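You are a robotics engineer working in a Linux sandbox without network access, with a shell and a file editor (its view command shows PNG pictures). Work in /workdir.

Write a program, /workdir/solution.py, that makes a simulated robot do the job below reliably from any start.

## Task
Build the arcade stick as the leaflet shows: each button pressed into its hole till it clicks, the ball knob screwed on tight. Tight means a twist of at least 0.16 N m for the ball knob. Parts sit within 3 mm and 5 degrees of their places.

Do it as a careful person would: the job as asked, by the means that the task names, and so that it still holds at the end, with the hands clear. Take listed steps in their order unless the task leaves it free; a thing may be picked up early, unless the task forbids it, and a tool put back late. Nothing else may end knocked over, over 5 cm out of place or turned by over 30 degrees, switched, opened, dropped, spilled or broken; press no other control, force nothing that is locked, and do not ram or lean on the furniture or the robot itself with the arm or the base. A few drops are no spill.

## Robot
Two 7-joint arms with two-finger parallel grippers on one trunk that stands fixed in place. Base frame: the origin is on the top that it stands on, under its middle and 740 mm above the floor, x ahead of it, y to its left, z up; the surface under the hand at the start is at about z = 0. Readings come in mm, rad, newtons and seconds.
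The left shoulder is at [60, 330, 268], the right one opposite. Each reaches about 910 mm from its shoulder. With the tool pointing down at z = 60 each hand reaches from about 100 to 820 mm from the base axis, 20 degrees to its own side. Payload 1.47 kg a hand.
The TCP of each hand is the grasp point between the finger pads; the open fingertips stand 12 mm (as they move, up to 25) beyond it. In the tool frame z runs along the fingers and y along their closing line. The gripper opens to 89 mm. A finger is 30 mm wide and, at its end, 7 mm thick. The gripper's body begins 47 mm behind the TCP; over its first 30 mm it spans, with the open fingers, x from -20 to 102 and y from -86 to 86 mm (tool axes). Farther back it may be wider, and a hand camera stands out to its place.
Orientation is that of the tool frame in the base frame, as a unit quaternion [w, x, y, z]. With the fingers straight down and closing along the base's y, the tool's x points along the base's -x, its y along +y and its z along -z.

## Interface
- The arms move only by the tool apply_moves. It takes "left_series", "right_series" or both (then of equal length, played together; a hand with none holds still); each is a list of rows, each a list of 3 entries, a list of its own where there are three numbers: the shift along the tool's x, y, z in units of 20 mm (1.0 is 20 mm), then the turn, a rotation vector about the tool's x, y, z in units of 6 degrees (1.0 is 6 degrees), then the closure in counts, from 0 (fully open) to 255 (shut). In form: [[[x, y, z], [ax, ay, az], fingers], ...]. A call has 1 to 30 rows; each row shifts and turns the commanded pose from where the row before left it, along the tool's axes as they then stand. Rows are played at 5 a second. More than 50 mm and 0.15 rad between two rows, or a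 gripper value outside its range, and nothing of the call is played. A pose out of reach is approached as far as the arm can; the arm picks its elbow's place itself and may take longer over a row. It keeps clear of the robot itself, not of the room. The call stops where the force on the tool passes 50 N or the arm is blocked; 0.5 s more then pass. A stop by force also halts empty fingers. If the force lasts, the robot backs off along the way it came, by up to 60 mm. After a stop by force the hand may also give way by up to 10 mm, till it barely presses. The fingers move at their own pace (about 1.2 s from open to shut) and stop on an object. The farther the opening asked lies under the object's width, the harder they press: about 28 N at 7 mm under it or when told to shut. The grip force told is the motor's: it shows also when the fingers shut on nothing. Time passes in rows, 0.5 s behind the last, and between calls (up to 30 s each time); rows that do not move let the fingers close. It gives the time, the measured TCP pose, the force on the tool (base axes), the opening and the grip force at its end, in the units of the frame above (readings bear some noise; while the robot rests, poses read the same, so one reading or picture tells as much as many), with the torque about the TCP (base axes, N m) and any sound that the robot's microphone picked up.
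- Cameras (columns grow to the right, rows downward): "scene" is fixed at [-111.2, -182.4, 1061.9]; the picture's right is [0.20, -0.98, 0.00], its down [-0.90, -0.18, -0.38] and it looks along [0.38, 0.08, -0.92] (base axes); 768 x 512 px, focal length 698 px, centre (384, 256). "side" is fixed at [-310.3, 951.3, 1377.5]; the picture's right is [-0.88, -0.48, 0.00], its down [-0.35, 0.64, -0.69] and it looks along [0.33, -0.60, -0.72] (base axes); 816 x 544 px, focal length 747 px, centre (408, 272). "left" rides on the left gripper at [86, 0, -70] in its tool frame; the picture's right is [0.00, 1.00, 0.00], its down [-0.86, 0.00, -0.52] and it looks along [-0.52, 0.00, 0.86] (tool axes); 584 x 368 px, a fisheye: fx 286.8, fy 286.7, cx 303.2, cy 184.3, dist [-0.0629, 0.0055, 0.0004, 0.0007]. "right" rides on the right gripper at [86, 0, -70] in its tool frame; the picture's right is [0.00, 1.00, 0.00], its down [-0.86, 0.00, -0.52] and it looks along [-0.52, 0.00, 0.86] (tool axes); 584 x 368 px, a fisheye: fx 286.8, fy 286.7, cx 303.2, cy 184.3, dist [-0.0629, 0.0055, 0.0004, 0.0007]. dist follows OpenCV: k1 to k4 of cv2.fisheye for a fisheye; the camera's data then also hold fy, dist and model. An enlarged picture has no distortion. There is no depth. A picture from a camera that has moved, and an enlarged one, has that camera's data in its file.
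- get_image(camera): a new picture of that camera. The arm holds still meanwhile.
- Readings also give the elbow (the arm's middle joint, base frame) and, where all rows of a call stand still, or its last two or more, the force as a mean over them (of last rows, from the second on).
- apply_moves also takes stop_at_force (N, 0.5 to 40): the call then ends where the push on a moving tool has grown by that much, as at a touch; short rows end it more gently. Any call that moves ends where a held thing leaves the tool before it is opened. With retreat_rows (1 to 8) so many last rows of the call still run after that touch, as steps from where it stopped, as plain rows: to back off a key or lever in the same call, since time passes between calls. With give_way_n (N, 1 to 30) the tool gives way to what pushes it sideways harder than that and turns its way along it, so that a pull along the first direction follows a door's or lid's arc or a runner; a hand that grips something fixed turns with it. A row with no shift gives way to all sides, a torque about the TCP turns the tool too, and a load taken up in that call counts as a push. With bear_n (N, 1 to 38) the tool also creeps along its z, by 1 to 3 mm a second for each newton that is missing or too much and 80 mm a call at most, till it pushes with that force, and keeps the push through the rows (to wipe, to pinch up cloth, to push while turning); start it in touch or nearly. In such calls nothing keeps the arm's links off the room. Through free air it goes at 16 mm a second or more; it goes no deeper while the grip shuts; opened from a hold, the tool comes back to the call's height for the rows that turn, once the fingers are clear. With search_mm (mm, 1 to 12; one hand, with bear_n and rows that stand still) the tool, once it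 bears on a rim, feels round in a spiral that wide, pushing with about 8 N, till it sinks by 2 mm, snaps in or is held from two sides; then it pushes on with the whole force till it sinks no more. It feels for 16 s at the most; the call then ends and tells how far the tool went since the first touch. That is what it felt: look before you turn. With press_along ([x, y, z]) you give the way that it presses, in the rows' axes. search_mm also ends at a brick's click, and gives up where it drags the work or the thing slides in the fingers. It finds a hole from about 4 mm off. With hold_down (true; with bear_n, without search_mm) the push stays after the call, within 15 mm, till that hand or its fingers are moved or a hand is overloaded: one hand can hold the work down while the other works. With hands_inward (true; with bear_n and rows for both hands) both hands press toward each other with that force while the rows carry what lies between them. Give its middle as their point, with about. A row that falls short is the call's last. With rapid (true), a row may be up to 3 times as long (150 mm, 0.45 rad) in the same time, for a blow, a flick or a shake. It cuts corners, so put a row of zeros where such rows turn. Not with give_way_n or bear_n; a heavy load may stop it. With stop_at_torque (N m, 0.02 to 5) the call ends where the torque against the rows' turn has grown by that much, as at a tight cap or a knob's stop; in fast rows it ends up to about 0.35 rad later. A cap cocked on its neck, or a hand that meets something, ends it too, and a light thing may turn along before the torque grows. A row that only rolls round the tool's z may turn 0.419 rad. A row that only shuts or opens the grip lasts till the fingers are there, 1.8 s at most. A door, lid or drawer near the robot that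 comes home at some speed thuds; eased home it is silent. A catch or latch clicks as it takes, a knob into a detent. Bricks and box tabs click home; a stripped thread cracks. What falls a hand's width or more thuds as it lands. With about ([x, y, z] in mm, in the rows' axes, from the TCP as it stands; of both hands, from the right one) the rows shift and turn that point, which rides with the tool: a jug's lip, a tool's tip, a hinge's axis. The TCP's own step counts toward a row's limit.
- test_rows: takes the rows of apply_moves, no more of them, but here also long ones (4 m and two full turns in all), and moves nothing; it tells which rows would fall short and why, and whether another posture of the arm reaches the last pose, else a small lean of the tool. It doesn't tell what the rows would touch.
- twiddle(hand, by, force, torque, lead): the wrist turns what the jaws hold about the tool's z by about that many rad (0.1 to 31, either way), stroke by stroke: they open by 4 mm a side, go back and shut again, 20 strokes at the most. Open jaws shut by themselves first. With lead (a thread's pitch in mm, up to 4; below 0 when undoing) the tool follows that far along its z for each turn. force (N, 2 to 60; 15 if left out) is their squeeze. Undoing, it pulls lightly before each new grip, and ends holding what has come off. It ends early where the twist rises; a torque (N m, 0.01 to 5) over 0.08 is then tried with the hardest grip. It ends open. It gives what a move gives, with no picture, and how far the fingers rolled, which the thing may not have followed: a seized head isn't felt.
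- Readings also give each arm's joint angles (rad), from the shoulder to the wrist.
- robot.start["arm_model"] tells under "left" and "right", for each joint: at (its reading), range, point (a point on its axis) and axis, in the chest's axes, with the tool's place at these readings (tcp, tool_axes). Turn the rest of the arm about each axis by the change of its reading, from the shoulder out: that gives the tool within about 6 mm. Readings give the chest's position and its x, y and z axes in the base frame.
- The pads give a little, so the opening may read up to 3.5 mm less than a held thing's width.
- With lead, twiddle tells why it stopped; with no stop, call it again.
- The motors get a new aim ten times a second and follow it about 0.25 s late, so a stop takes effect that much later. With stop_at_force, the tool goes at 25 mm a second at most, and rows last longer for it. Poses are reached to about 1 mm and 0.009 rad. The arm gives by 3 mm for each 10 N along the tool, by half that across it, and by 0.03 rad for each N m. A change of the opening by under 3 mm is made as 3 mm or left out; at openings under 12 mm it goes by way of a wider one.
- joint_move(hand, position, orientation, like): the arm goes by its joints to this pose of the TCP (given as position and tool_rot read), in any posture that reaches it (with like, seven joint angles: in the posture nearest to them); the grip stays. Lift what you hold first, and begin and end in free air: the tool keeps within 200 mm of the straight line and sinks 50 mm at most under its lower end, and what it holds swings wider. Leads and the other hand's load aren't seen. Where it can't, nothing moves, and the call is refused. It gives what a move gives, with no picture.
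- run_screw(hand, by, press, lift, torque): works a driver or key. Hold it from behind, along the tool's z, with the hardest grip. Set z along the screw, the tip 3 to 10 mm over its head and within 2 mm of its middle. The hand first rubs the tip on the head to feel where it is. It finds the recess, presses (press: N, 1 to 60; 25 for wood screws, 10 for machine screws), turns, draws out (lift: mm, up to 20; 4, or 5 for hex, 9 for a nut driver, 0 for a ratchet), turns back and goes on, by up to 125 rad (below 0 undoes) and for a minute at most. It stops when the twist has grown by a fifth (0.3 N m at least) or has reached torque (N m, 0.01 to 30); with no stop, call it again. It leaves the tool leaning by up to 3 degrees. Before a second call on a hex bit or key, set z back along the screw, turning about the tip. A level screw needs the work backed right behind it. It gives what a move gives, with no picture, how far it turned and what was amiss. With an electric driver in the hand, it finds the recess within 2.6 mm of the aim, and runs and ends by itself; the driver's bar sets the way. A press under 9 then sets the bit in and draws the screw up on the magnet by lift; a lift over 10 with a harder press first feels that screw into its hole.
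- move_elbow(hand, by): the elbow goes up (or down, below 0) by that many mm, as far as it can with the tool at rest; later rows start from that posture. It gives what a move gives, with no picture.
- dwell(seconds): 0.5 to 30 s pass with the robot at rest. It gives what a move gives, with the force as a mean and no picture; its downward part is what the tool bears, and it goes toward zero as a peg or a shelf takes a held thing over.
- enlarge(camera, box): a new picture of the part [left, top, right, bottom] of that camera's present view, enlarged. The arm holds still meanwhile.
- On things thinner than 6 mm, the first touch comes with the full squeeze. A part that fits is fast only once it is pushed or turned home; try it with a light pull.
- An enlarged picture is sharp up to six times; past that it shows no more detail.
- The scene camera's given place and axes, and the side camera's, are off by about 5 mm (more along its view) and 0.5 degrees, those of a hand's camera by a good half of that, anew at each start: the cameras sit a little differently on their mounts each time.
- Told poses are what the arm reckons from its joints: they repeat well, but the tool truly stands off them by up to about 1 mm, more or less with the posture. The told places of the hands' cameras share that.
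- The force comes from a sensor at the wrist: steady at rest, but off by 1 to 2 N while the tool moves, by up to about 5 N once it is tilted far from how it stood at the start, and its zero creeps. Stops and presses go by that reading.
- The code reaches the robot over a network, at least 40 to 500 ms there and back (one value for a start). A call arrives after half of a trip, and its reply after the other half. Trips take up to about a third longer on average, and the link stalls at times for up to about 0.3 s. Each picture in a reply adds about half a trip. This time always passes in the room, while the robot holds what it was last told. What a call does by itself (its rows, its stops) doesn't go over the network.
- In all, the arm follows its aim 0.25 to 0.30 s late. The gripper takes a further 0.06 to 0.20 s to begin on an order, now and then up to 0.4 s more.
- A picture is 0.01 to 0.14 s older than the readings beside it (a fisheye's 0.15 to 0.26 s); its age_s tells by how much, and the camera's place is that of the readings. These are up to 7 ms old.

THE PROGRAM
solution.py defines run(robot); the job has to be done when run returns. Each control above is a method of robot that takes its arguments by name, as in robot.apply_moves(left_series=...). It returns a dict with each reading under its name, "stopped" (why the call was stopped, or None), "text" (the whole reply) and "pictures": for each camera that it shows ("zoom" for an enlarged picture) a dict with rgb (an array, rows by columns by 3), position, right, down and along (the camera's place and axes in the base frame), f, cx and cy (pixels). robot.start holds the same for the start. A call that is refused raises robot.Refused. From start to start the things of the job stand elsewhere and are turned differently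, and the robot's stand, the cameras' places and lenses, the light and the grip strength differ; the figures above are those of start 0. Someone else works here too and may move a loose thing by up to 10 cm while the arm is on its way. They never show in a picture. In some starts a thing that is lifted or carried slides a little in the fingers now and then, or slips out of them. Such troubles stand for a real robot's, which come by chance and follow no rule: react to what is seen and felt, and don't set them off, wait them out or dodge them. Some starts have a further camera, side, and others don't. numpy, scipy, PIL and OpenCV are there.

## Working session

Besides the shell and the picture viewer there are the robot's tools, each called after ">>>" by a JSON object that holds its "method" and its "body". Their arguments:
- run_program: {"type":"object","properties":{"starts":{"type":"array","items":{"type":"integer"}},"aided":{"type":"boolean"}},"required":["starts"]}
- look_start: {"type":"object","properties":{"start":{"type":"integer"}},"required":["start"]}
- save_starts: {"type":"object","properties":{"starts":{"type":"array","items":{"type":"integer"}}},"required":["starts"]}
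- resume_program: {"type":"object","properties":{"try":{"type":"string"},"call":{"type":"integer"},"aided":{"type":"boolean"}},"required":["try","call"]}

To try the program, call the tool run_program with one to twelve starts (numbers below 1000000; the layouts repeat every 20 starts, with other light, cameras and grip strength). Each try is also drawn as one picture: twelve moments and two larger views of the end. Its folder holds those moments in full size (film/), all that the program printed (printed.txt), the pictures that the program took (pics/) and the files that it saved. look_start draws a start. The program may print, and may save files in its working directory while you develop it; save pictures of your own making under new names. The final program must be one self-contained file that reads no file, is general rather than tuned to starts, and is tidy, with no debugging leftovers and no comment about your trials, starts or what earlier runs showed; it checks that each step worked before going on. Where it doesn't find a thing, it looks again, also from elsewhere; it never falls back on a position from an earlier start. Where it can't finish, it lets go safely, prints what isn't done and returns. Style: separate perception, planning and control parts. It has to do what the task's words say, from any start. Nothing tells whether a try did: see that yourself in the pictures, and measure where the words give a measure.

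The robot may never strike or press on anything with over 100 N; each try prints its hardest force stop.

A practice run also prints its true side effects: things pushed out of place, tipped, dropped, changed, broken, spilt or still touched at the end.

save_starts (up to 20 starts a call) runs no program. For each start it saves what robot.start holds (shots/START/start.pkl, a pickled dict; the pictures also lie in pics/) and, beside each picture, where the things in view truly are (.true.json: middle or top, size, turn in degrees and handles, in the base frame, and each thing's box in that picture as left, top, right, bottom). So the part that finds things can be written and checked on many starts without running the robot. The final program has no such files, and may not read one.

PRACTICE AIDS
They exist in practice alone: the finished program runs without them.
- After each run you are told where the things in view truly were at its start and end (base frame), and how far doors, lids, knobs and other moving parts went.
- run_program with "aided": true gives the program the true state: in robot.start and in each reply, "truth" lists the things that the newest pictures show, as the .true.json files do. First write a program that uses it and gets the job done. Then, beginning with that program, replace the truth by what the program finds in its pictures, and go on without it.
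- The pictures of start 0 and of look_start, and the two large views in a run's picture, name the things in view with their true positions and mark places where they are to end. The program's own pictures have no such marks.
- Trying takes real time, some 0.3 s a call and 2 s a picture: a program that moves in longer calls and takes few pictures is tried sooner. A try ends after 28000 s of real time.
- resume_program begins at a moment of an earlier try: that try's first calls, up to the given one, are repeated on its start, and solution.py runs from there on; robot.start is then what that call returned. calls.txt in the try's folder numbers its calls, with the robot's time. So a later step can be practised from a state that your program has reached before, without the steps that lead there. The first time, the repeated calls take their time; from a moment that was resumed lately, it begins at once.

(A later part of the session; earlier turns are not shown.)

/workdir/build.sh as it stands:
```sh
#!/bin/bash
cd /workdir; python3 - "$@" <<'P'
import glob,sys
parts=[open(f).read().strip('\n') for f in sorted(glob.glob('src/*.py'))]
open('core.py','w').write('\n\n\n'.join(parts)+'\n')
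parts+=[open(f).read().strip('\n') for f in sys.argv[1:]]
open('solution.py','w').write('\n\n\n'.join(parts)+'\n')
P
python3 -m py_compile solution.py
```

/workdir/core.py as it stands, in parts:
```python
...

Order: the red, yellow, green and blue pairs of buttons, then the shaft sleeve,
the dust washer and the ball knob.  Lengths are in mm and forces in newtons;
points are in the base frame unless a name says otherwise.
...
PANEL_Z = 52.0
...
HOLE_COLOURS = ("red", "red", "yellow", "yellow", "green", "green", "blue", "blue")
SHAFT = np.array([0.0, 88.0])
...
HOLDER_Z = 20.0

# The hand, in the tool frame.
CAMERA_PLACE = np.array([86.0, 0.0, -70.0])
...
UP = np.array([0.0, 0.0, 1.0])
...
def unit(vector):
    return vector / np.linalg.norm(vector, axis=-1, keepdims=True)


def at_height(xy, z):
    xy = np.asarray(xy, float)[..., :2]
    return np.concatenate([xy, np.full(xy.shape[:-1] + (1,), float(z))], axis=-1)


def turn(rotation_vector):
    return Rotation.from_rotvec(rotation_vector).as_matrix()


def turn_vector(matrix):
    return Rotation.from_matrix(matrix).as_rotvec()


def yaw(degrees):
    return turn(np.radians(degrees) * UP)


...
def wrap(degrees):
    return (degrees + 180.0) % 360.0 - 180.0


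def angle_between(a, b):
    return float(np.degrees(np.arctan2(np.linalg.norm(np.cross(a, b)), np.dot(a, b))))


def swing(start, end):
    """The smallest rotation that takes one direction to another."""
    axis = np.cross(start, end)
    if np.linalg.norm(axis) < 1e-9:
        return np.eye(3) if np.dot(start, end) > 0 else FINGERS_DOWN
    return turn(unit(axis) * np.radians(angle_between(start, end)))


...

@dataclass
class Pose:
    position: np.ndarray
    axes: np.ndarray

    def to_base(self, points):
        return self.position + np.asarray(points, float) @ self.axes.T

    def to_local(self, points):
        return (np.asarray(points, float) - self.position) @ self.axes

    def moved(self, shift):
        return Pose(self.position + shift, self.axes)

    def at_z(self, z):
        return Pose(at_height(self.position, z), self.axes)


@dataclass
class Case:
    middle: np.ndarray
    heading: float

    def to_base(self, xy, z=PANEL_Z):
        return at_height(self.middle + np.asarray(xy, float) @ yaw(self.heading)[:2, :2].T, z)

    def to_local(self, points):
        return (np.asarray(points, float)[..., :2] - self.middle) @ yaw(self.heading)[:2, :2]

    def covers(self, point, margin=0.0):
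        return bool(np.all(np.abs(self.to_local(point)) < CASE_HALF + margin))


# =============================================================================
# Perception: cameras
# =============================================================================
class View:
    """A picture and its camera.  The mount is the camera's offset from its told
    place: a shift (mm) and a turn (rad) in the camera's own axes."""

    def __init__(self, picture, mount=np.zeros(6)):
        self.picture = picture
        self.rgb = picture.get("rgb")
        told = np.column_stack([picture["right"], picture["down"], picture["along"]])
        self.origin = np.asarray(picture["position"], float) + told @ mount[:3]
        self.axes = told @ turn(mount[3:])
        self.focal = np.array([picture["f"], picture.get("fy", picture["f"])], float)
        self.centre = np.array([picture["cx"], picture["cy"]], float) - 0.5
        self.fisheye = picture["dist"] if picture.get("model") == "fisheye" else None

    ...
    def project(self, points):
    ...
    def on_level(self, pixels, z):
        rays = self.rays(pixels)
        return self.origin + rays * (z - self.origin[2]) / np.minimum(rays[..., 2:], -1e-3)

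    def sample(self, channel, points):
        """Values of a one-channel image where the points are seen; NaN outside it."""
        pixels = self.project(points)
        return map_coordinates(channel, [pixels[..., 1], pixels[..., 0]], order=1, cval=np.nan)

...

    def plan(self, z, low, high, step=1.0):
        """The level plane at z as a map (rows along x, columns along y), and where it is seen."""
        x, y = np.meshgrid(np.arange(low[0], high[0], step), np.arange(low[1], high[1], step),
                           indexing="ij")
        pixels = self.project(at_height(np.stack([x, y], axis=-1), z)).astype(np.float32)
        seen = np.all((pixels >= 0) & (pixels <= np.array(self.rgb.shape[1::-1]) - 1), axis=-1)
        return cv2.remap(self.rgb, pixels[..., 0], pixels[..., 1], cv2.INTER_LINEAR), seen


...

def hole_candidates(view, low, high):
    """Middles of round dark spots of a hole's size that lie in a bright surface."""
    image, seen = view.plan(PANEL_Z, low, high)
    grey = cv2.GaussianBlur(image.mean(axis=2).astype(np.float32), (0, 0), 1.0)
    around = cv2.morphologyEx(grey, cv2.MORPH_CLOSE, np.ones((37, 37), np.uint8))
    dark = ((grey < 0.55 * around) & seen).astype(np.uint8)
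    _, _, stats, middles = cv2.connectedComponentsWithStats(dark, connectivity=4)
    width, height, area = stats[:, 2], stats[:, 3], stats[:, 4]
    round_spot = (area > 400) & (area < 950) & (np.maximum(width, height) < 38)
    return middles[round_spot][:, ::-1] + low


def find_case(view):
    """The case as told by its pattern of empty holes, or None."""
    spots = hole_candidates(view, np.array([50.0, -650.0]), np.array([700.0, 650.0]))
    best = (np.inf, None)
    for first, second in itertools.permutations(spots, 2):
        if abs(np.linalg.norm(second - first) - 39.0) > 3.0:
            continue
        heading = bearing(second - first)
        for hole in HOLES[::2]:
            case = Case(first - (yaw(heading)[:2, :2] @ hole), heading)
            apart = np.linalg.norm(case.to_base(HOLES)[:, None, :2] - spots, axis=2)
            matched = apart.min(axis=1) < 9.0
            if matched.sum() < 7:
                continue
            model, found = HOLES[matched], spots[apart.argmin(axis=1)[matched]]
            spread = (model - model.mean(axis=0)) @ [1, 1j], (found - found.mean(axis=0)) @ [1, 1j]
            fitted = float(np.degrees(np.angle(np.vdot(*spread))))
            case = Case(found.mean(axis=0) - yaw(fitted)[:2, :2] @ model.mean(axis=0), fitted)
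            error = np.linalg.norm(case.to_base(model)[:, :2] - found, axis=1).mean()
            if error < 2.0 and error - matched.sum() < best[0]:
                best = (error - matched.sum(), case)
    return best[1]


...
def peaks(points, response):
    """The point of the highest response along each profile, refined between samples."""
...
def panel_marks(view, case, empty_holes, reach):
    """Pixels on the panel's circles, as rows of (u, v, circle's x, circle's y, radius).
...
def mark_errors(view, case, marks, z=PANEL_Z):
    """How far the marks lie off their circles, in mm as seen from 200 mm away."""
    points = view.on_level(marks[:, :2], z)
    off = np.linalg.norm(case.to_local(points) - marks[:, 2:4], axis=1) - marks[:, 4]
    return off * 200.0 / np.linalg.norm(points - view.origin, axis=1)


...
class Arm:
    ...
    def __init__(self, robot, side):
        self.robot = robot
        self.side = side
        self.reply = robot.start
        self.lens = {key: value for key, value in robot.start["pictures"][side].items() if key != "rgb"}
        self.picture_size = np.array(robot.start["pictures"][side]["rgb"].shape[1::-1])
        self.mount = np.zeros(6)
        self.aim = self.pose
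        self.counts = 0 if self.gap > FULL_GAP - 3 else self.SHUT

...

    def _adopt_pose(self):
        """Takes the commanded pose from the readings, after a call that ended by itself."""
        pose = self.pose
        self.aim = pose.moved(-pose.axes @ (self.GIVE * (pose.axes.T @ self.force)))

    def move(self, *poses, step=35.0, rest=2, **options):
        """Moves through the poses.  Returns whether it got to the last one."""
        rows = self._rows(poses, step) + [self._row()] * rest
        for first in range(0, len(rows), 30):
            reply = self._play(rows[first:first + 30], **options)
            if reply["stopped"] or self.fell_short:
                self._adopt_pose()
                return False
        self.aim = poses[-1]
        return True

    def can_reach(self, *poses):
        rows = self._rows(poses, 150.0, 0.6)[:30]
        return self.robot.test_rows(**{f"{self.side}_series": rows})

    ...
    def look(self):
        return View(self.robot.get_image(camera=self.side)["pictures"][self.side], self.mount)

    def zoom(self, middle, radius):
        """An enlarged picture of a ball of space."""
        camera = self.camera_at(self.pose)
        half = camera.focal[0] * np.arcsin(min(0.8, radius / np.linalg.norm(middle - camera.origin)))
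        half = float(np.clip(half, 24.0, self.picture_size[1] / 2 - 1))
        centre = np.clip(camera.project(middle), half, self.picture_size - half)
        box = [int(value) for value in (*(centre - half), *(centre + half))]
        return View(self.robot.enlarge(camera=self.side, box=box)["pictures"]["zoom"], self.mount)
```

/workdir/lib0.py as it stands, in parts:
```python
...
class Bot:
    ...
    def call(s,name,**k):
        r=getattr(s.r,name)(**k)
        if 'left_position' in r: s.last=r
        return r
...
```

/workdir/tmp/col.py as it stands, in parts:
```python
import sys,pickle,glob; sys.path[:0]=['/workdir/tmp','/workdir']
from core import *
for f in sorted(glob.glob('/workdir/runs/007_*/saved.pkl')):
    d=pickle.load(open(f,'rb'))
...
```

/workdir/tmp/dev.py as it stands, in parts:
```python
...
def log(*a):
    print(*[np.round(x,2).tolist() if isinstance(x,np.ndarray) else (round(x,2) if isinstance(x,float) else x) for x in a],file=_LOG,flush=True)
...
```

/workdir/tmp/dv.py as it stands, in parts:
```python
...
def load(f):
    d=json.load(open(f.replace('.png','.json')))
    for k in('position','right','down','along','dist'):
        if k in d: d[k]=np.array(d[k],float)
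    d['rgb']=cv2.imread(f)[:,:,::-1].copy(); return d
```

```bash
cd /workdir
python3 - <<'E'
p='/workdir/src/00_head.py'; s=open(p).read()
s=s.replace('''# The hand, in the tool frame.''','''
@dataclass(frozen=True)
class Kind:
    """A kind of part.  Its shape is a stack of cylinders with rounded edges, each
    given as (bottom, top, radius, rounding) along the axis from the part's foot."""
    name: str
    colour: str
    height: float
    pieces: tuple
    levels: tuple           # heights at which its foot can stand

    @property
    def radius(self):
        return max(piece[2] for piece in self.pieces)


FLANGE_Z = 24.0             # a button's flange above its foot
BUTTON_SHAPE = ((0.0, 25.0, 14.5, 1.0), (FLANGE_Z, 27.0, 16.55, 1.0), (26.0, 32.0, 12.5, 1.0))
BUTTON_LEVELS = (0.0, 4.0, HOLDER_Z, PANEL_Z - FLANGE_Z + 1.2, PANEL_Z)
BUTTONS = {colour: Kind(f"{colour} button", colour, 32.0, BUTTON_SHAPE, BUTTON_LEVELS)
           for colour in HOLE_COLOURS}
SLEEVE = Kind("shaft sleeve", "orange", 27.0, ((0.0, 27.0, 6.5, 0.5),), (0.0, HOLDER_Z, PANEL_Z))
WASHER = Kind("dust washer", "black", 2.0, ((0.0, 2.0, 18.0, 0.2),), (0.0, HOLDER_Z, 28.0, PANEL_Z))
WASHER_BORE = 7.0
BALL = Kind("ball knob", "orange", 33.0, ((-2.0, 33.0, 17.5, 17.5),), (0.0, HOLDER_Z, PANEL_Z))

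# Hue (degrees), its tolerance and the least saturation, with the panel as white.
COLOURS = {"red": (357.0, 16.0, 0.5), "orange": (22.5, 9.5, 0.66), "yellow": (49.0, 11.0, 0.7),
           "green": (118.0, 32.0, 0.35), "blue": (226.0, 20.0, 0.42)}

# The hand, in the tool frame.''')
open(p,'w').write(s)
p='/workdir/src/10_geometry.py'; s=open(p).read()
s+='''

@dataclass
class Part:
    """A part where it is seen; the axis points from its foot to its top."""
    kind: Kind
    middle: np.ndarray
    axis: np.ndarray

    @property
    def foot(self):
        return self.middle - self.axis * self.kind.height / 2

    @property
    def tilt(self):
        return angle_between(self.axis, UP)

    def seen_from(self, pose):
        return Part(self.kind, pose.to_local(self.middle), self.axis @ pose.axes)

    def carried_by(self, pose):
        return Part(self.kind, pose.to_base(self.middle), pose.axes @ self.axis)

    def rims(self):
        """For each piece, points round its two ends."""
        across = swing(UP, self.axis)[:, :2]
        angles = np.radians(np.arange(0, 360, 15.0))
        circle = np.column_stack([np.cos(angles), np.sin(angles)]) @ across.T
        return [np.vstack([self.foot + z * self.axis + radius * circle for z in (bottom, top)])
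                for bottom, top, radius, _ in self.kind.pieces]


def standing(kind, xy, foot_z):
    return Part(kind, at_height(xy, foot_z + kind.height / 2), UP)
'''
open(p,'w').write(s)
p='/workdir/src/20_view.py'; s=open(p).read()
s=s.replace('''def __init__(self, picture, mount=np.zeros(6)):
        self.picture = picture
''','''def __init__(self, picture, mount=np.zeros(6), white=np.ones(3)):
        self.picture = picture
        self.white = white
''').replace("a shift (mm) and a turn (rad) in the camera's own axes.","a shift (mm) and a turn (rad) in the camera's own axes.  White is the\n    panel's colour in this camera.")
s=s.replace('''    def plan(''','''    def balanced(self, image=None, blur=1.0):
        image = self.rgb if image is None else image
        return cv2.GaussianBlur((image / self.white).astype(np.float32), (0, 0), blur)

    def scale_at(self, point):
        """Pixels per mm."""
        return self.focal[0] / np.linalg.norm(point - self.origin)

    def outline_mask(self, part):
        mask = np.zeros(self.rgb.shape[:2], np.uint8)
        for rim in part.rims():
            pixels = np.clip(self.project(rim), -3000, 3000)
            cv2.fillConvexPoly(mask, cv2.convexHull(np.round(pixels).astype(np.int32)), 1)
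        return mask

    def plan(''')
s=s.replace("def plan(self, z, low, high, step=1.0):","def plan(self, z, low, high, step=1.0, image=None):").replace("return cv2.remap(self.rgb, pixels","image = self.rgb if image is None else image\n        return cv2.remap(image, pixels")
s+='''

def disc(radius):
    size = 2 * int(round(radius)) + 1
    return cv2.getStructuringElement(cv2.MORPH_ELLIPSE, (size, size))


def round_spots(mask, least, most):
    """Middles and radii of the largest circles that fit into a mask, the widest first."""
    depth = cv2.distanceTransform(mask.astype(np.uint8), cv2.DIST_L2, cv2.DIST_MASK_PRECISE)
    depth = cv2.GaussianBlur(depth, (0, 0), 1.5)
    cells = np.argwhere((depth >= least) & (depth == cv2.dilate(depth, disc(least))))
    spots = []
    for cell in sorted(cells, key=lambda cell: -depth[tuple(cell)]):
        if all(np.linalg.norm(cell - other) > 1.5 * radius for other, radius in spots):
            spots.append((cell.astype(float), float(depth[tuple(cell)])))
    return [(cell, radius) for cell, radius in spots if radius <= most]
'''
open(p,'w').write(s)
p='/workdir/src/22_case.py'; s=open(p).read()
a=s.index('def hole_candidates'); b=s.index('def find_case')
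s=s[:a]+'''def hole_candidates(view, low, high):
    """Middles of dark or coloured spots of a hole's size that lie in a bright surface."""
    image, seen = view.plan(PANEL_Z, low, high)
    light = cv2.GaussianBlur(image.min(axis=2).astype(np.float32), (0, 0), 1.0)
    around = cv2.morphologyEx(light, cv2.MORPH_CLOSE, np.ones((45, 45), np.uint8))
    spots = round_spots((light < 0.6 * around) & seen, 10.0, 19.0)
    return np.array([cell + low for cell, _ in spots]).reshape(-1, 2)


'''+s[b:]
s=s.replace("as told by its pattern of empty holes","as told by its pattern of holes, empty or filled").replace("- 39.0) > 3.0","- 39.0) > 4.0").replace("if error < 2.0 and","if error < 2.5 and")
s+='''

def panel_white(views, case):
    """The panel's colour, scaled to a green of one."""
    between = case.to_base([(x, y) for x in np.linspace(-50, 55, 15) for y in (-18, -56, -96)])
    colours = np.vstack([np.column_stack([view.sample(view.rgb[..., k].astype(float), between)
                                          for k in range(3)]) for view in views])
    colours = colours[np.nan_to_num(colours[:, 1]) > np.nanmedian(colours[:, 1])]
    return np.median(colours / colours[:, 1:2], axis=0)


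def refine_case(view, case, empty_holes):
    """The case shifted so that its circles fit this view, or None where they don't."""
    for reach in (6.0, 2.0):
        marks = panel_marks(view, case, empty_holes, reach)
        if len(marks) < 15:
            return None
        start = case

        def errors(values):
            moved = Case(start.middle + values[:2], start.heading + values[2])
            return np.append(mark_errors(view, moved, marks) / 0.3, values * [0.1, 0.1, 2.0])

        fit = least_squares(errors, np.zeros(3), loss="cauchy")
        case = Case(start.middle + fit.x[:2], start.heading + fit.x[2])
    fitting = np.abs(mark_errors(view, case, marks)) < 0.5
    return case if fitting.sum() >= 15 and fitting.mean() > 0.55 else None
'''
open(p,'w').write(s)
p='/workdir/src/40_arm.py'; s=open(p).read()
s=s.replace("        self.mount = np.zeros(6)\n","        self.mount = np.zeros(6)\n        self.white = np.ones(3)\n")
s=s.replace('["pictures"][self.side], self.mount)','["pictures"][self.side], self.mount, self.white)').replace('''        return View(self.robot.enlarge(camera=self.side, box=box)["pictures"]["zoom"], self.mount)''','''        picture = self.robot.enlarge(camera=self.side, box=box)["pictures"]["zoom"]
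        return View(picture, self.mount, self.white)''')
s=s.replace('''        return self.robot.test_rows(**{f"{self.side}_series": rows})''','''        return "fall short" not in self.robot.test_rows(**{f"{self.side}_series": rows})["text"]''')
s=s.replace('''    def _adopt_pose(self):
        """Takes the commanded pose from the readings, after a call that ended by itself."""
        pose = self.pose
        self.aim = pose.moved(-pose.axes @ (self.GIVE * (pose.axes.T @ self.force)))
''','''    def _adopt_pose(self, share=1.0):
        """Brings the commanded pose into line with the readings, wholly or in part."""
        pose = self.pose
        told = pose.position - pose.axes @ (self.GIVE * (pose.axes.T @ self.force))
        self.aim = Pose(self.aim.position + share * (told - self.aim.position),
                        turn(share * turn_vector(pose.axes @ self.aim.axes.T)) @ self.aim.axes)
''').replace('''        self.aim = poses[-1]
        return True''','''        self.aim = poses[-1]
        if np.linalg.norm(self.force) < 2.5:
            self._adopt_pose(0.4)
        return True''')
open(p,'w').write(s)
E
cat > src/24_parts.py <<'E'
# =============================================================================
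# Perception: the coloured parts
# =============================================================================

def colour_mask(image, colour):
    """Where a white-balanced image has one of the kit's colours."""
    hue, saturation, value = cv2.split(cv2.cvtColor(image / 255.0, cv2.COLOR_RGB2HSV))
    middle, tolerance, least = COLOURS[colour]
    return (np.abs(wrap(hue - middle)) < tolerance) & (saturation > least) & (value > 0.07)


def bare_table(view, points):
    """Whether the wooden top is seen at each of the points."""
    hue, saturation, _ = cv2.split(cv2.cvtColor(view.balanced() / 255.0, cv2.COLOR_RGB2HSV))
    wood = (np.abs(hue - 37.0) < 12.0) & (saturation > 0.3) & (saturation < 0.72)
    return np.nan_to_num(view.sample(wood.astype(float), at_height(points, 0.0))) > 0.5


def part_mask(view, kind, known):
    """A kind's colour in a view, without the parts whose places are known."""
    mask = colour_mask(view.balanced(), kind.colour)
    for other in known:
        if other.kind.colour == kind.colour:
            mask &= cv2.dilate(view.outline_mask(other), disc(1.2 * view.scale_at(other.middle))) == 0
    contours, _ = cv2.findContours(mask.astype(np.uint8), cv2.RETR_EXTERNAL, cv2.CHAIN_APPROX_NONE)
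    return cv2.drawContours(np.zeros(mask.shape, np.uint8), contours, -1, 1, cv2.FILLED)


def spot_parts(view, kind, case, known=()):
    """Rough middles of what may be parts of a kind in a wide view."""
    if kind is WASHER:
        return spot_washers(view, case)
    low, high = case.middle - [330.0, 650.0], case.middle + [330.0, 650.0]
    level = 26.0
    mask, seen = view.plan(level, low, high, image=part_mask(view, kind, known) * 255)
    least, most = (3.2, 10.0) if kind is SLEEVE else (10.0, 25.0)
    places = []
    for cell, _ in round_spots((mask > 127) & seen, least, most):
        place = at_height(cell + low, level)
        raised = view.on_level(view.project(place), PANEL_Z + 12.0)
        places.append(raised if case.covers(raised) else place)
    return places


def outline_rays(view, kind, near, known=()):
    """Rays along the edge of the kind's patch of colour nearest a point, and the patch."""
    scale = view.scale_at(near)
    mask = cv2.morphologyEx(part_mask(view, kind, known), cv2.MORPH_OPEN, disc(scale))
    contours, _ = cv2.findContours(mask, cv2.RETR_EXTERNAL, cv2.CHAIN_APPROX_NONE)
    contours = [c for c in contours if cv2.contourArea(c) > 1.2 * (kind.radius * scale) ** 2]
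    if not contours:
        return None
    pixel = tuple(float(value) for value in view.project(near))
    contour = max(contours, key=lambda c: cv2.pointPolygonTest(c, pixel, True))
    patch = cv2.drawContours(np.zeros_like(mask), [contour], -1, 1, cv2.FILLED)
    pixels = contour[:, 0].astype(float)
    pixels = pixels[np.all((pixels > 1) & (pixels < np.array(mask.shape[::-1]) - 2), axis=1)]
    if len(pixels) < 0.6 * len(contour):
        return None
    return Outline(view, view.rays(pixels[np.linspace(0, len(pixels) - 1, 80).astype(int)]), patch)


@dataclass
class Outline:
    view: View
    rays: np.ndarray
    patch: np.ndarray

    def misses(self, part):
        """How far each ray passes the part's surface; below zero where it goes through."""
        start = self.view.origin - part.foot
        nearest = (part.middle - self.view.origin) @ self.rays.T
        start_up, ray_up = start @ part.axis, (self.rays @ part.axis)[:, None]
        start_out = (self.rays @ start)[:, None]
        rows, best = np.arange(len(self.rays)), np.inf
        for bottom, top, radius, rounding in part.kind.pieces:
            along = nearest
            for span in (24.0, 3.0, 0.4):
                steps = along[:, None] + np.linspace(-span, span, 17)
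                up = start_up + steps * ray_up
                out = np.sqrt(np.maximum(start @ start + steps * (2 * start_out + steps) - up ** 2, 0.0))
                wide = out - radius + rounding
                tall = np.abs(up - (bottom + top) / 2) - (top - bottom) / 2 + rounding
                distance = (np.hypot(np.maximum(wide, 0), np.maximum(tall, 0))
                            + np.minimum(np.maximum(wide, tall), 0) - rounding)
                closest = distance.argmin(axis=1)
                along = steps[rows, closest]
            best = np.minimum(best, distance[rows, closest])
        return best


def outline_misfit(outlines, part):
    """0 where all outlines follow the part, 1 where none does.  A glossy side can
    lose its colour, so an edge inside the part counts less than one outside."""
    misses = np.concatenate([outline.misses(part) for outline in outlines])
    return float(np.mean(np.minimum((misses / 0.9) ** 2, np.where(misses > 0, 1.5, 0.7))))


def fit_part(outlines, start, shifts, turns, stiffness=None):
    """Fits a part to outlines by moving it along the given shifts and about the given axes.
    Stiffness holds each of these freedoms near its start."""
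    shifts, turns = np.reshape(shifts, (-1, 3)), np.reshape(turns, (-1, 3))
    count = len(shifts) + len(turns)
    stiffness = np.full(count, 0.01) if stiffness is None else np.asarray(stiffness)

    def placed(values):
        rotation = turn(np.radians(3.0) * values[len(shifts):] @ turns)
        return Part(start.kind, start.middle + values[:len(shifts)] @ shifts, rotation @ start.axis)

    def errors(values, scale):
        misses = np.concatenate([outline.misses(placed(values)) for outline in outlines]) / scale
        return np.append(np.sign(misses) * np.sqrt(np.log1p(misses ** 2)), values * stiffness)

    values = np.zeros(count)
    for scale in (4.0, 1.2, 0.45):
        values = least_squares(lambda v: errors(v - 100.0, scale), values + 100.0, diff_step=5e-4,
                               x_scale=1.0, max_nfev=12, xtol=1e-4).x - 100.0
    return placed(values)


def rough_middle(outlines):
    """The point nearest the middle rays of the outlines."""
    across = [np.eye(3) - np.outer(ray, ray) for ray in (unit(o.rays.mean(axis=0)) for o in outlines)]
    return np.linalg.solve(sum(across), sum(a @ o.view.origin for a, o in zip(across, outlines)))


def locate_part(views, kind, near, known=()):
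    """A part's place and axis from close views from different sides, or None."""
    if kind is WASHER:
        return locate_washer(views, near)
    outlines = [outline_rays(view, kind, near, known) for view in views]
    if any(outline is None for outline in outlines):
        return None
    middle = rough_middle(outlines)
    if np.linalg.norm(middle - near) > 60.0:
        return None
    upright = fit_part(outlines, Part(kind, middle, UP), np.eye(3), [])
    level = min(kind.levels, key=lambda z: abs(z - upright.foot[2]))
    if abs(level - upright.foot[2]) < 2.5:
        upright = fit_part(outlines, standing(kind, upright.middle, level), np.eye(3)[:2], [])
    fits = [(outline_misfit(outlines, upright) - 0.06, upright)]
    if kind is not BALL and fits[0][0] > 0.1:
        starts = [UP, -UP] + [yaw(heading)[:, 0] for heading in range(0, 360, 45)]
        for axis in starts:
            part = fit_part(outlines, Part(kind, middle, axis), np.eye(3), swing(UP, axis).T[:2])
            fits.append((outline_misfit(outlines, part), part))
    misfit, part = min(fits, key=lambda fit: fit[0])
    return part if misfit < 0.45 else None
E
cat > src/26_washer.py <<'E'
# =============================================================================
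# Perception: the washer
# =============================================================================

def washer_channel(view):
    """An image in which the washer is lower than the holder, the panel and the table:
    it is darker than all three and less blue than the holder."""
    image = np.log(view.balanced() + 4.0)
    return image.mean(axis=2) + np.clip(2.0 * (image[..., 2] - image[..., 0]), -0.3, 0.5)


def ring_response(image, step):
    """For each cell of a map, how well a dark ring of the washer's size fits round it."""
    reach = int(25.0 / step)
    x, y = np.mgrid[-reach:reach + 1, -reach:reach + 1] * step
    radius, sector = np.hypot(x, y), ((np.degrees(np.arctan2(y, x)) + 360.0) // 45.0) % 8

    def mean_over(region):
        return cv2.filter2D(image, -1, (region / region.sum()).astype(np.float32))

    bore = mean_over(radius < 4.5)
    rings = [mean_over((radius > 10.0) & (radius < 16.5) & (sector == k)) for k in range(8)]
    rims = [mean_over((radius > 19.5) & (radius < 23.0) & (sector == k)) for k in range(8)]
    outer = np.sort(np.array(rims) - rings, axis=0)[1:4].mean(axis=0)
    return np.minimum(bore - np.max(rings, axis=0), outer)


def ring_places(view, z, low, high, step=1.0):
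    """Places in a level plane where the washer may lie, each with its score."""
    image, seen = view.plan(z, low, high, step, washer_channel(view))
    whole = cv2.erode(seen.astype(np.uint8), disc(20.0 / step)) > 0
    response = ring_response(image, step) * whole
    cells = np.argwhere((response > 0.04) & (response == cv2.dilate(response, disc(15.0 / step))))
    return [(float(response[tuple(cell)]), at_height(low + cell * step, z)) for cell in cells]


def spot_washers(view, case):
    low, high = case.middle - [330.0, 650.0], case.middle + [330.0, 650.0]
    found = [place for place in ring_places(view, 24.0, low, high) if not case.covers(place[1])]
    found += [place for place in ring_places(view, PANEL_Z + 2.0, low, high) if case.covers(place[1])]
    return [place for _, place in sorted(found, key=lambda place: -place[0])[:4]]


def washer_edges(view, washer, reach):
    """Rays along the edges of the washer's outline, with the radius that each belongs to."""
    channel = washer_channel(view)
    frame = Pose(washer.middle, swing(UP, washer.axis))
    angles = np.radians(np.arange(0, 360, 6.0))
    outward = np.column_stack([np.cos(angles), np.sin(angles), np.zeros(len(angles))])
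    offsets = np.arange(-reach, reach + 0.01, 0.1)
    rays, radii = [], []
    for radius, sign in ((WASHER.radius, 1.0), (WASHER_BORE, -1.0)):
        points = frame.to_base(outward[:, None] * (radius + offsets)[None, :, None])
        values = view.sample(channel, points)
        seen = ~np.isnan(values).any(axis=1)
        slope = sign * gaussian_filter1d(values[seen], 3.0, axis=1, order=1)
        found, strength = peaks(points[seen], slope)
        rays.append(unit(found[strength > 0.008] - view.origin))
        radii.append(np.full(len(rays[-1]), radius))
    return np.vstack(rays), np.concatenate(radii)


def washer_misses(view, edges, washer):
    """How far each edge ray passes from the washer's material."""
    rays, radii = edges
    faces = []
    for side in (-1.0, 1.0):
        face = washer.middle + side * washer.axis * WASHER.height / 2
        along = ((face - view.origin) @ washer.axis) / (rays @ washer.axis)
        faces.append(np.linalg.norm(view.origin + along[:, None] * rays - face, axis=1))
    return np.where(radii > WASHER_BORE, np.min(faces, axis=0) - radii, radii - np.max(faces, axis=0))


def fit_washer(views, start, shifts, turns, stiffness, reaches=(3.0, 1.5, 1.0), use_bore=True):
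    """Fits the washer to its edges.  Returns it with the share of its outline that was found."""
    shifts, turns = np.reshape(shifts, (-1, 3)), np.reshape(turns, (-1, 3))

    def placed(values):
        rotation = turn(np.radians(3.0) * values[len(shifts):] @ turns)
        return Part(WASHER, start.middle + values[:len(shifts)] @ shifts, rotation @ start.axis)

    def misses(values):
        return np.concatenate([washer_misses(view, found, placed(values))[use_bore | (found[1] > WASHER_BORE)]
                               for view, found in zip(views, edges)])

    values = np.zeros(len(shifts) + len(turns))
    for reach in reaches:
        edges = [washer_edges(view, placed(values), reach) for view in views]
        values = least_squares(lambda v: np.append(misses(v) / (0.25 * reach), v * stiffness),
                               values, loss="cauchy", max_nfev=20).x
    share = np.sum(np.abs(misses(values)) < 0.4) / (len(views) * (120.0 if use_bore else 60.0))
    return placed(values), float(share)


def locate_washer(views, near):
    """The washer lying flat, from close views from different sides, or None."""
    best = (0.45, None)
    for level in WASHER.levels:
        middle = views[-1].on_level(views[-1].project(near), level + WASHER.height)
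        places = ring_places(views[-1], middle[2], middle[:2] - 50.0, middle[:2] + 50.0, 0.5)
        if places:
            start = standing(WASHER, max(places, key=lambda place: place[0])[1], level)
            washer, share = fit_washer(views, start, np.eye(3), [], [0.01, 0.01, 1.0], use_bore=False)
            if share > best[0]:
                best = (share, washer)
    return best[1]
E
./build.sh; cat > tmp/t1.py <<'E'
import sys,pickle,glob,time; sys.path[:0]=['/workdir/tmp','/workdir']
from core import *
KINDS={**{k.name.replace(' button',' arcade button'):k for k in BUTTONS.values()},'shaft sleeve':SLEEVE,'dust washer':WASHER,'ball knob':BALL}
for f in sorted(glob.glob('/workdir/runs/007_*/saved.pkl')):
    d=pickle.load(open(f,'rb'))
    for s in('left','right'):
        c=Case(*d['case'+s]); VS=[v for v in d['views'] if v['side']==s]
        w=panel_white([View(v['pic'],d[s]) for v in VS if v['tag']=='calib'],c)
        hv=[View(v['pic'],d[s],w) for v in VS if v['tag']=='holder'][0]
        sv=[View(v['pic'],d[s],w) for v in VS if v['tag']=='survey'][0]
        fc=find_case(sv); t=time.time()
        print(s,w.round(2),fc and (fc.middle-c.middle).round(1),{k.name[:5]:[p[:2].round().astype(int).tolist() for p in spot_parts(hv,k,c)] for k in KINDS.values()},round(time.time()-t,1))
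        out=[]
        for v in VS:
            V=View(v['pic'],d[s],w)
            if v['tag']=='part':
                t=v['truth']; k=KINDS[t['name']]; t0=time.time()
                p=locate_part([hv,V],k,np.array(t['centre'])+[3,3,3])
                out.append(f"{k.name[:5]} "+('None' if p is None else f"{(p.middle-t['centre']).round(1)} {p.tilt:.0f} "+('' if k is WASHER else f"{outline_misfit([outline_rays(V,k,p.middle)],p):.2f}"))+f' {time.time()-t0:.1f}s')
            if v['tag']=='shaft':
                r=refine_case(V,c,range(8)); out.append(f'case {r and (r.to_base(SHAFT)-c.to_base(SHAFT)).round(1)}')
        print('    ',' | '.join(out))
E
python3 tmp/t1.py
```

```text
left [1.04 1.   0.85] None {'red b': [[215, 128]], 'yello': [[242, 248]], 'green': [[215, 190]], 'blue ': [[273, 127]], 'shaft': [[340, 196]], 'dust ': [[340, 130], [53, 355], [530, 357], [191, 214]], 'ball ': []} 1.6
     shaft [-0.4  1.2 -4.1] 0 0.06 0.5s | dust  [-0.2 -0.8  2.7] 0  0.5s | green [-0.7  0.7  0.8] 12 0.28 1.4s | red b [-0.2 -0.9  2.7] 0 0.22 1.4s | yello [ 0.6  2.1 -0.9] 15 0.12 1.4s | blue  [0.1 0.1 6.7] 0 0.67 1.4s | case [0.1 0.1 0. ]
right [1.04 1.   0.85] [-0.5  0.1] {'red b': [[273, -309]], 'yello': [[219, -313]], 'green': [[226, -420]], 'blue ': [[284, -463]], 'shaft': [[599, -589]], 'dust ': [[602, -434], [73, -535], [517, -547], [-40, -632]], 'ball ': [[338, -339]]} 1.7
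     yello None 1.5s | blue  [ 0.6 -2.2  4.3] 154 0.09 1.3s | red b [ 1.  -0.5  0. ] 0 0.30 1.3s | green [-0.8  0.1  5. ] 161 0.39 1.3s | ball  [ 0.9 -0.6 -0.5] 0 0.38 0.1s | case [-0.3  0.2  0. ]
left [1.06 1.   0.91] [-0.3 -0.2] {'red b': [[214, 327]], 'yello': [[277, 388]], 'green': [[220, 389]], 'blue ': [[273, 328]], 'shaft': [[339, 396]], 'dust ': [[339, 330], [509, 561], [495, 550], [611, 642]], 'ball ': []} 1.6
     shaft [-0.1  1.1 -3.3] 0 0.31 0.5s | dust  [-0.6 -0.4  1.7] 0  0.4s | green [-0.2 -0.1  0. ] 0 0.21 1.4s | red b [-0.1 -1.9  3.4] 0 0.21 1.4s | yello [-0.  -0.3  0. ] 0 0.21 1.4s | blue  [ 0.3 -0.3  4.8] 0 0.63 1.4s | case [-0.2 -0.2  0. ]
right [1.09 1.   0.88] None {'red b': [[282, -101]], 'yello': [], 'green': [[289, -249]], 'blue ': [[230, -270]], 'shaft': [], 'dust ': [[-47, -421], [513, -338], [68, -330], [53, -340]], 'ball ': [[346, -132]]} 1.6
     yello [ 0.3 -6.1 -7.9] 15 0.16 1.4s | blue  [-0.2 -2.7  3.2] 154 0.04 1.3s | red b [ 0.6 -0.3  0. ] 0 0.22 1.4s | green [ 0.1 -3.6 -3.9] 16 0.18 1.3s | ball  [-0.  -1.2 -0.5] 0 0.31 0.1s | case [-0.2  0.2  0. ]
left [1.04 1.   0.87] [0.3 0.5] {'red b': [[215, 279]], 'yello': [[277, 397]], 'green': [[218, 338]], 'blue ': [[274, 341]], 'shaft': [[339, 347]], 'dust ': [[340, 282], [507, 520], [491, 507], [32, 519]], 'ball ': []} 1.6
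     shaft [-0.2  2.4 -3.5] 0 0.12 0.5s | dust  [-0.2  0.8  1.9] 0  0.4s | green [-0.8  1.8  0.4] 13 0.29 1.3s | red b [-0.1  0.7  0. ] 0 0.27 1.5s | yello [-0.2  1.1  0. ] 0 0.21 1.3s | blue  [ 0.7 -0.4 16. ] 0 0.67 1.3s | case [0.  0.3 0. ]
right [1.06 1.   0.87] None {'red b': [[273, -158]], 'yello': [], 'green': [[272, -221]], 'blue ': [[245, -308]], 'shaft': [[610, -405]], 'dust ': [[610, -250], [-47, -467], [506, -387], [67, -376]], 'ball ': [[338, -188]]} 1.5
     yello [-1.6  2.7  3.4] 6 0.31 1.3s | blue  [-1.  -4.3 -6.5] 16 0.15 1.3s | red b [-0.9  0.3  0. ] 0 0.32 1.3s | green [-0.9 -1.4 -1. ] 15 0.09 1.3s | ball  [-1.1 -0.4 -3.3] 0 0.23 0.0s | case [-0.1 -0.2  0. ]
```

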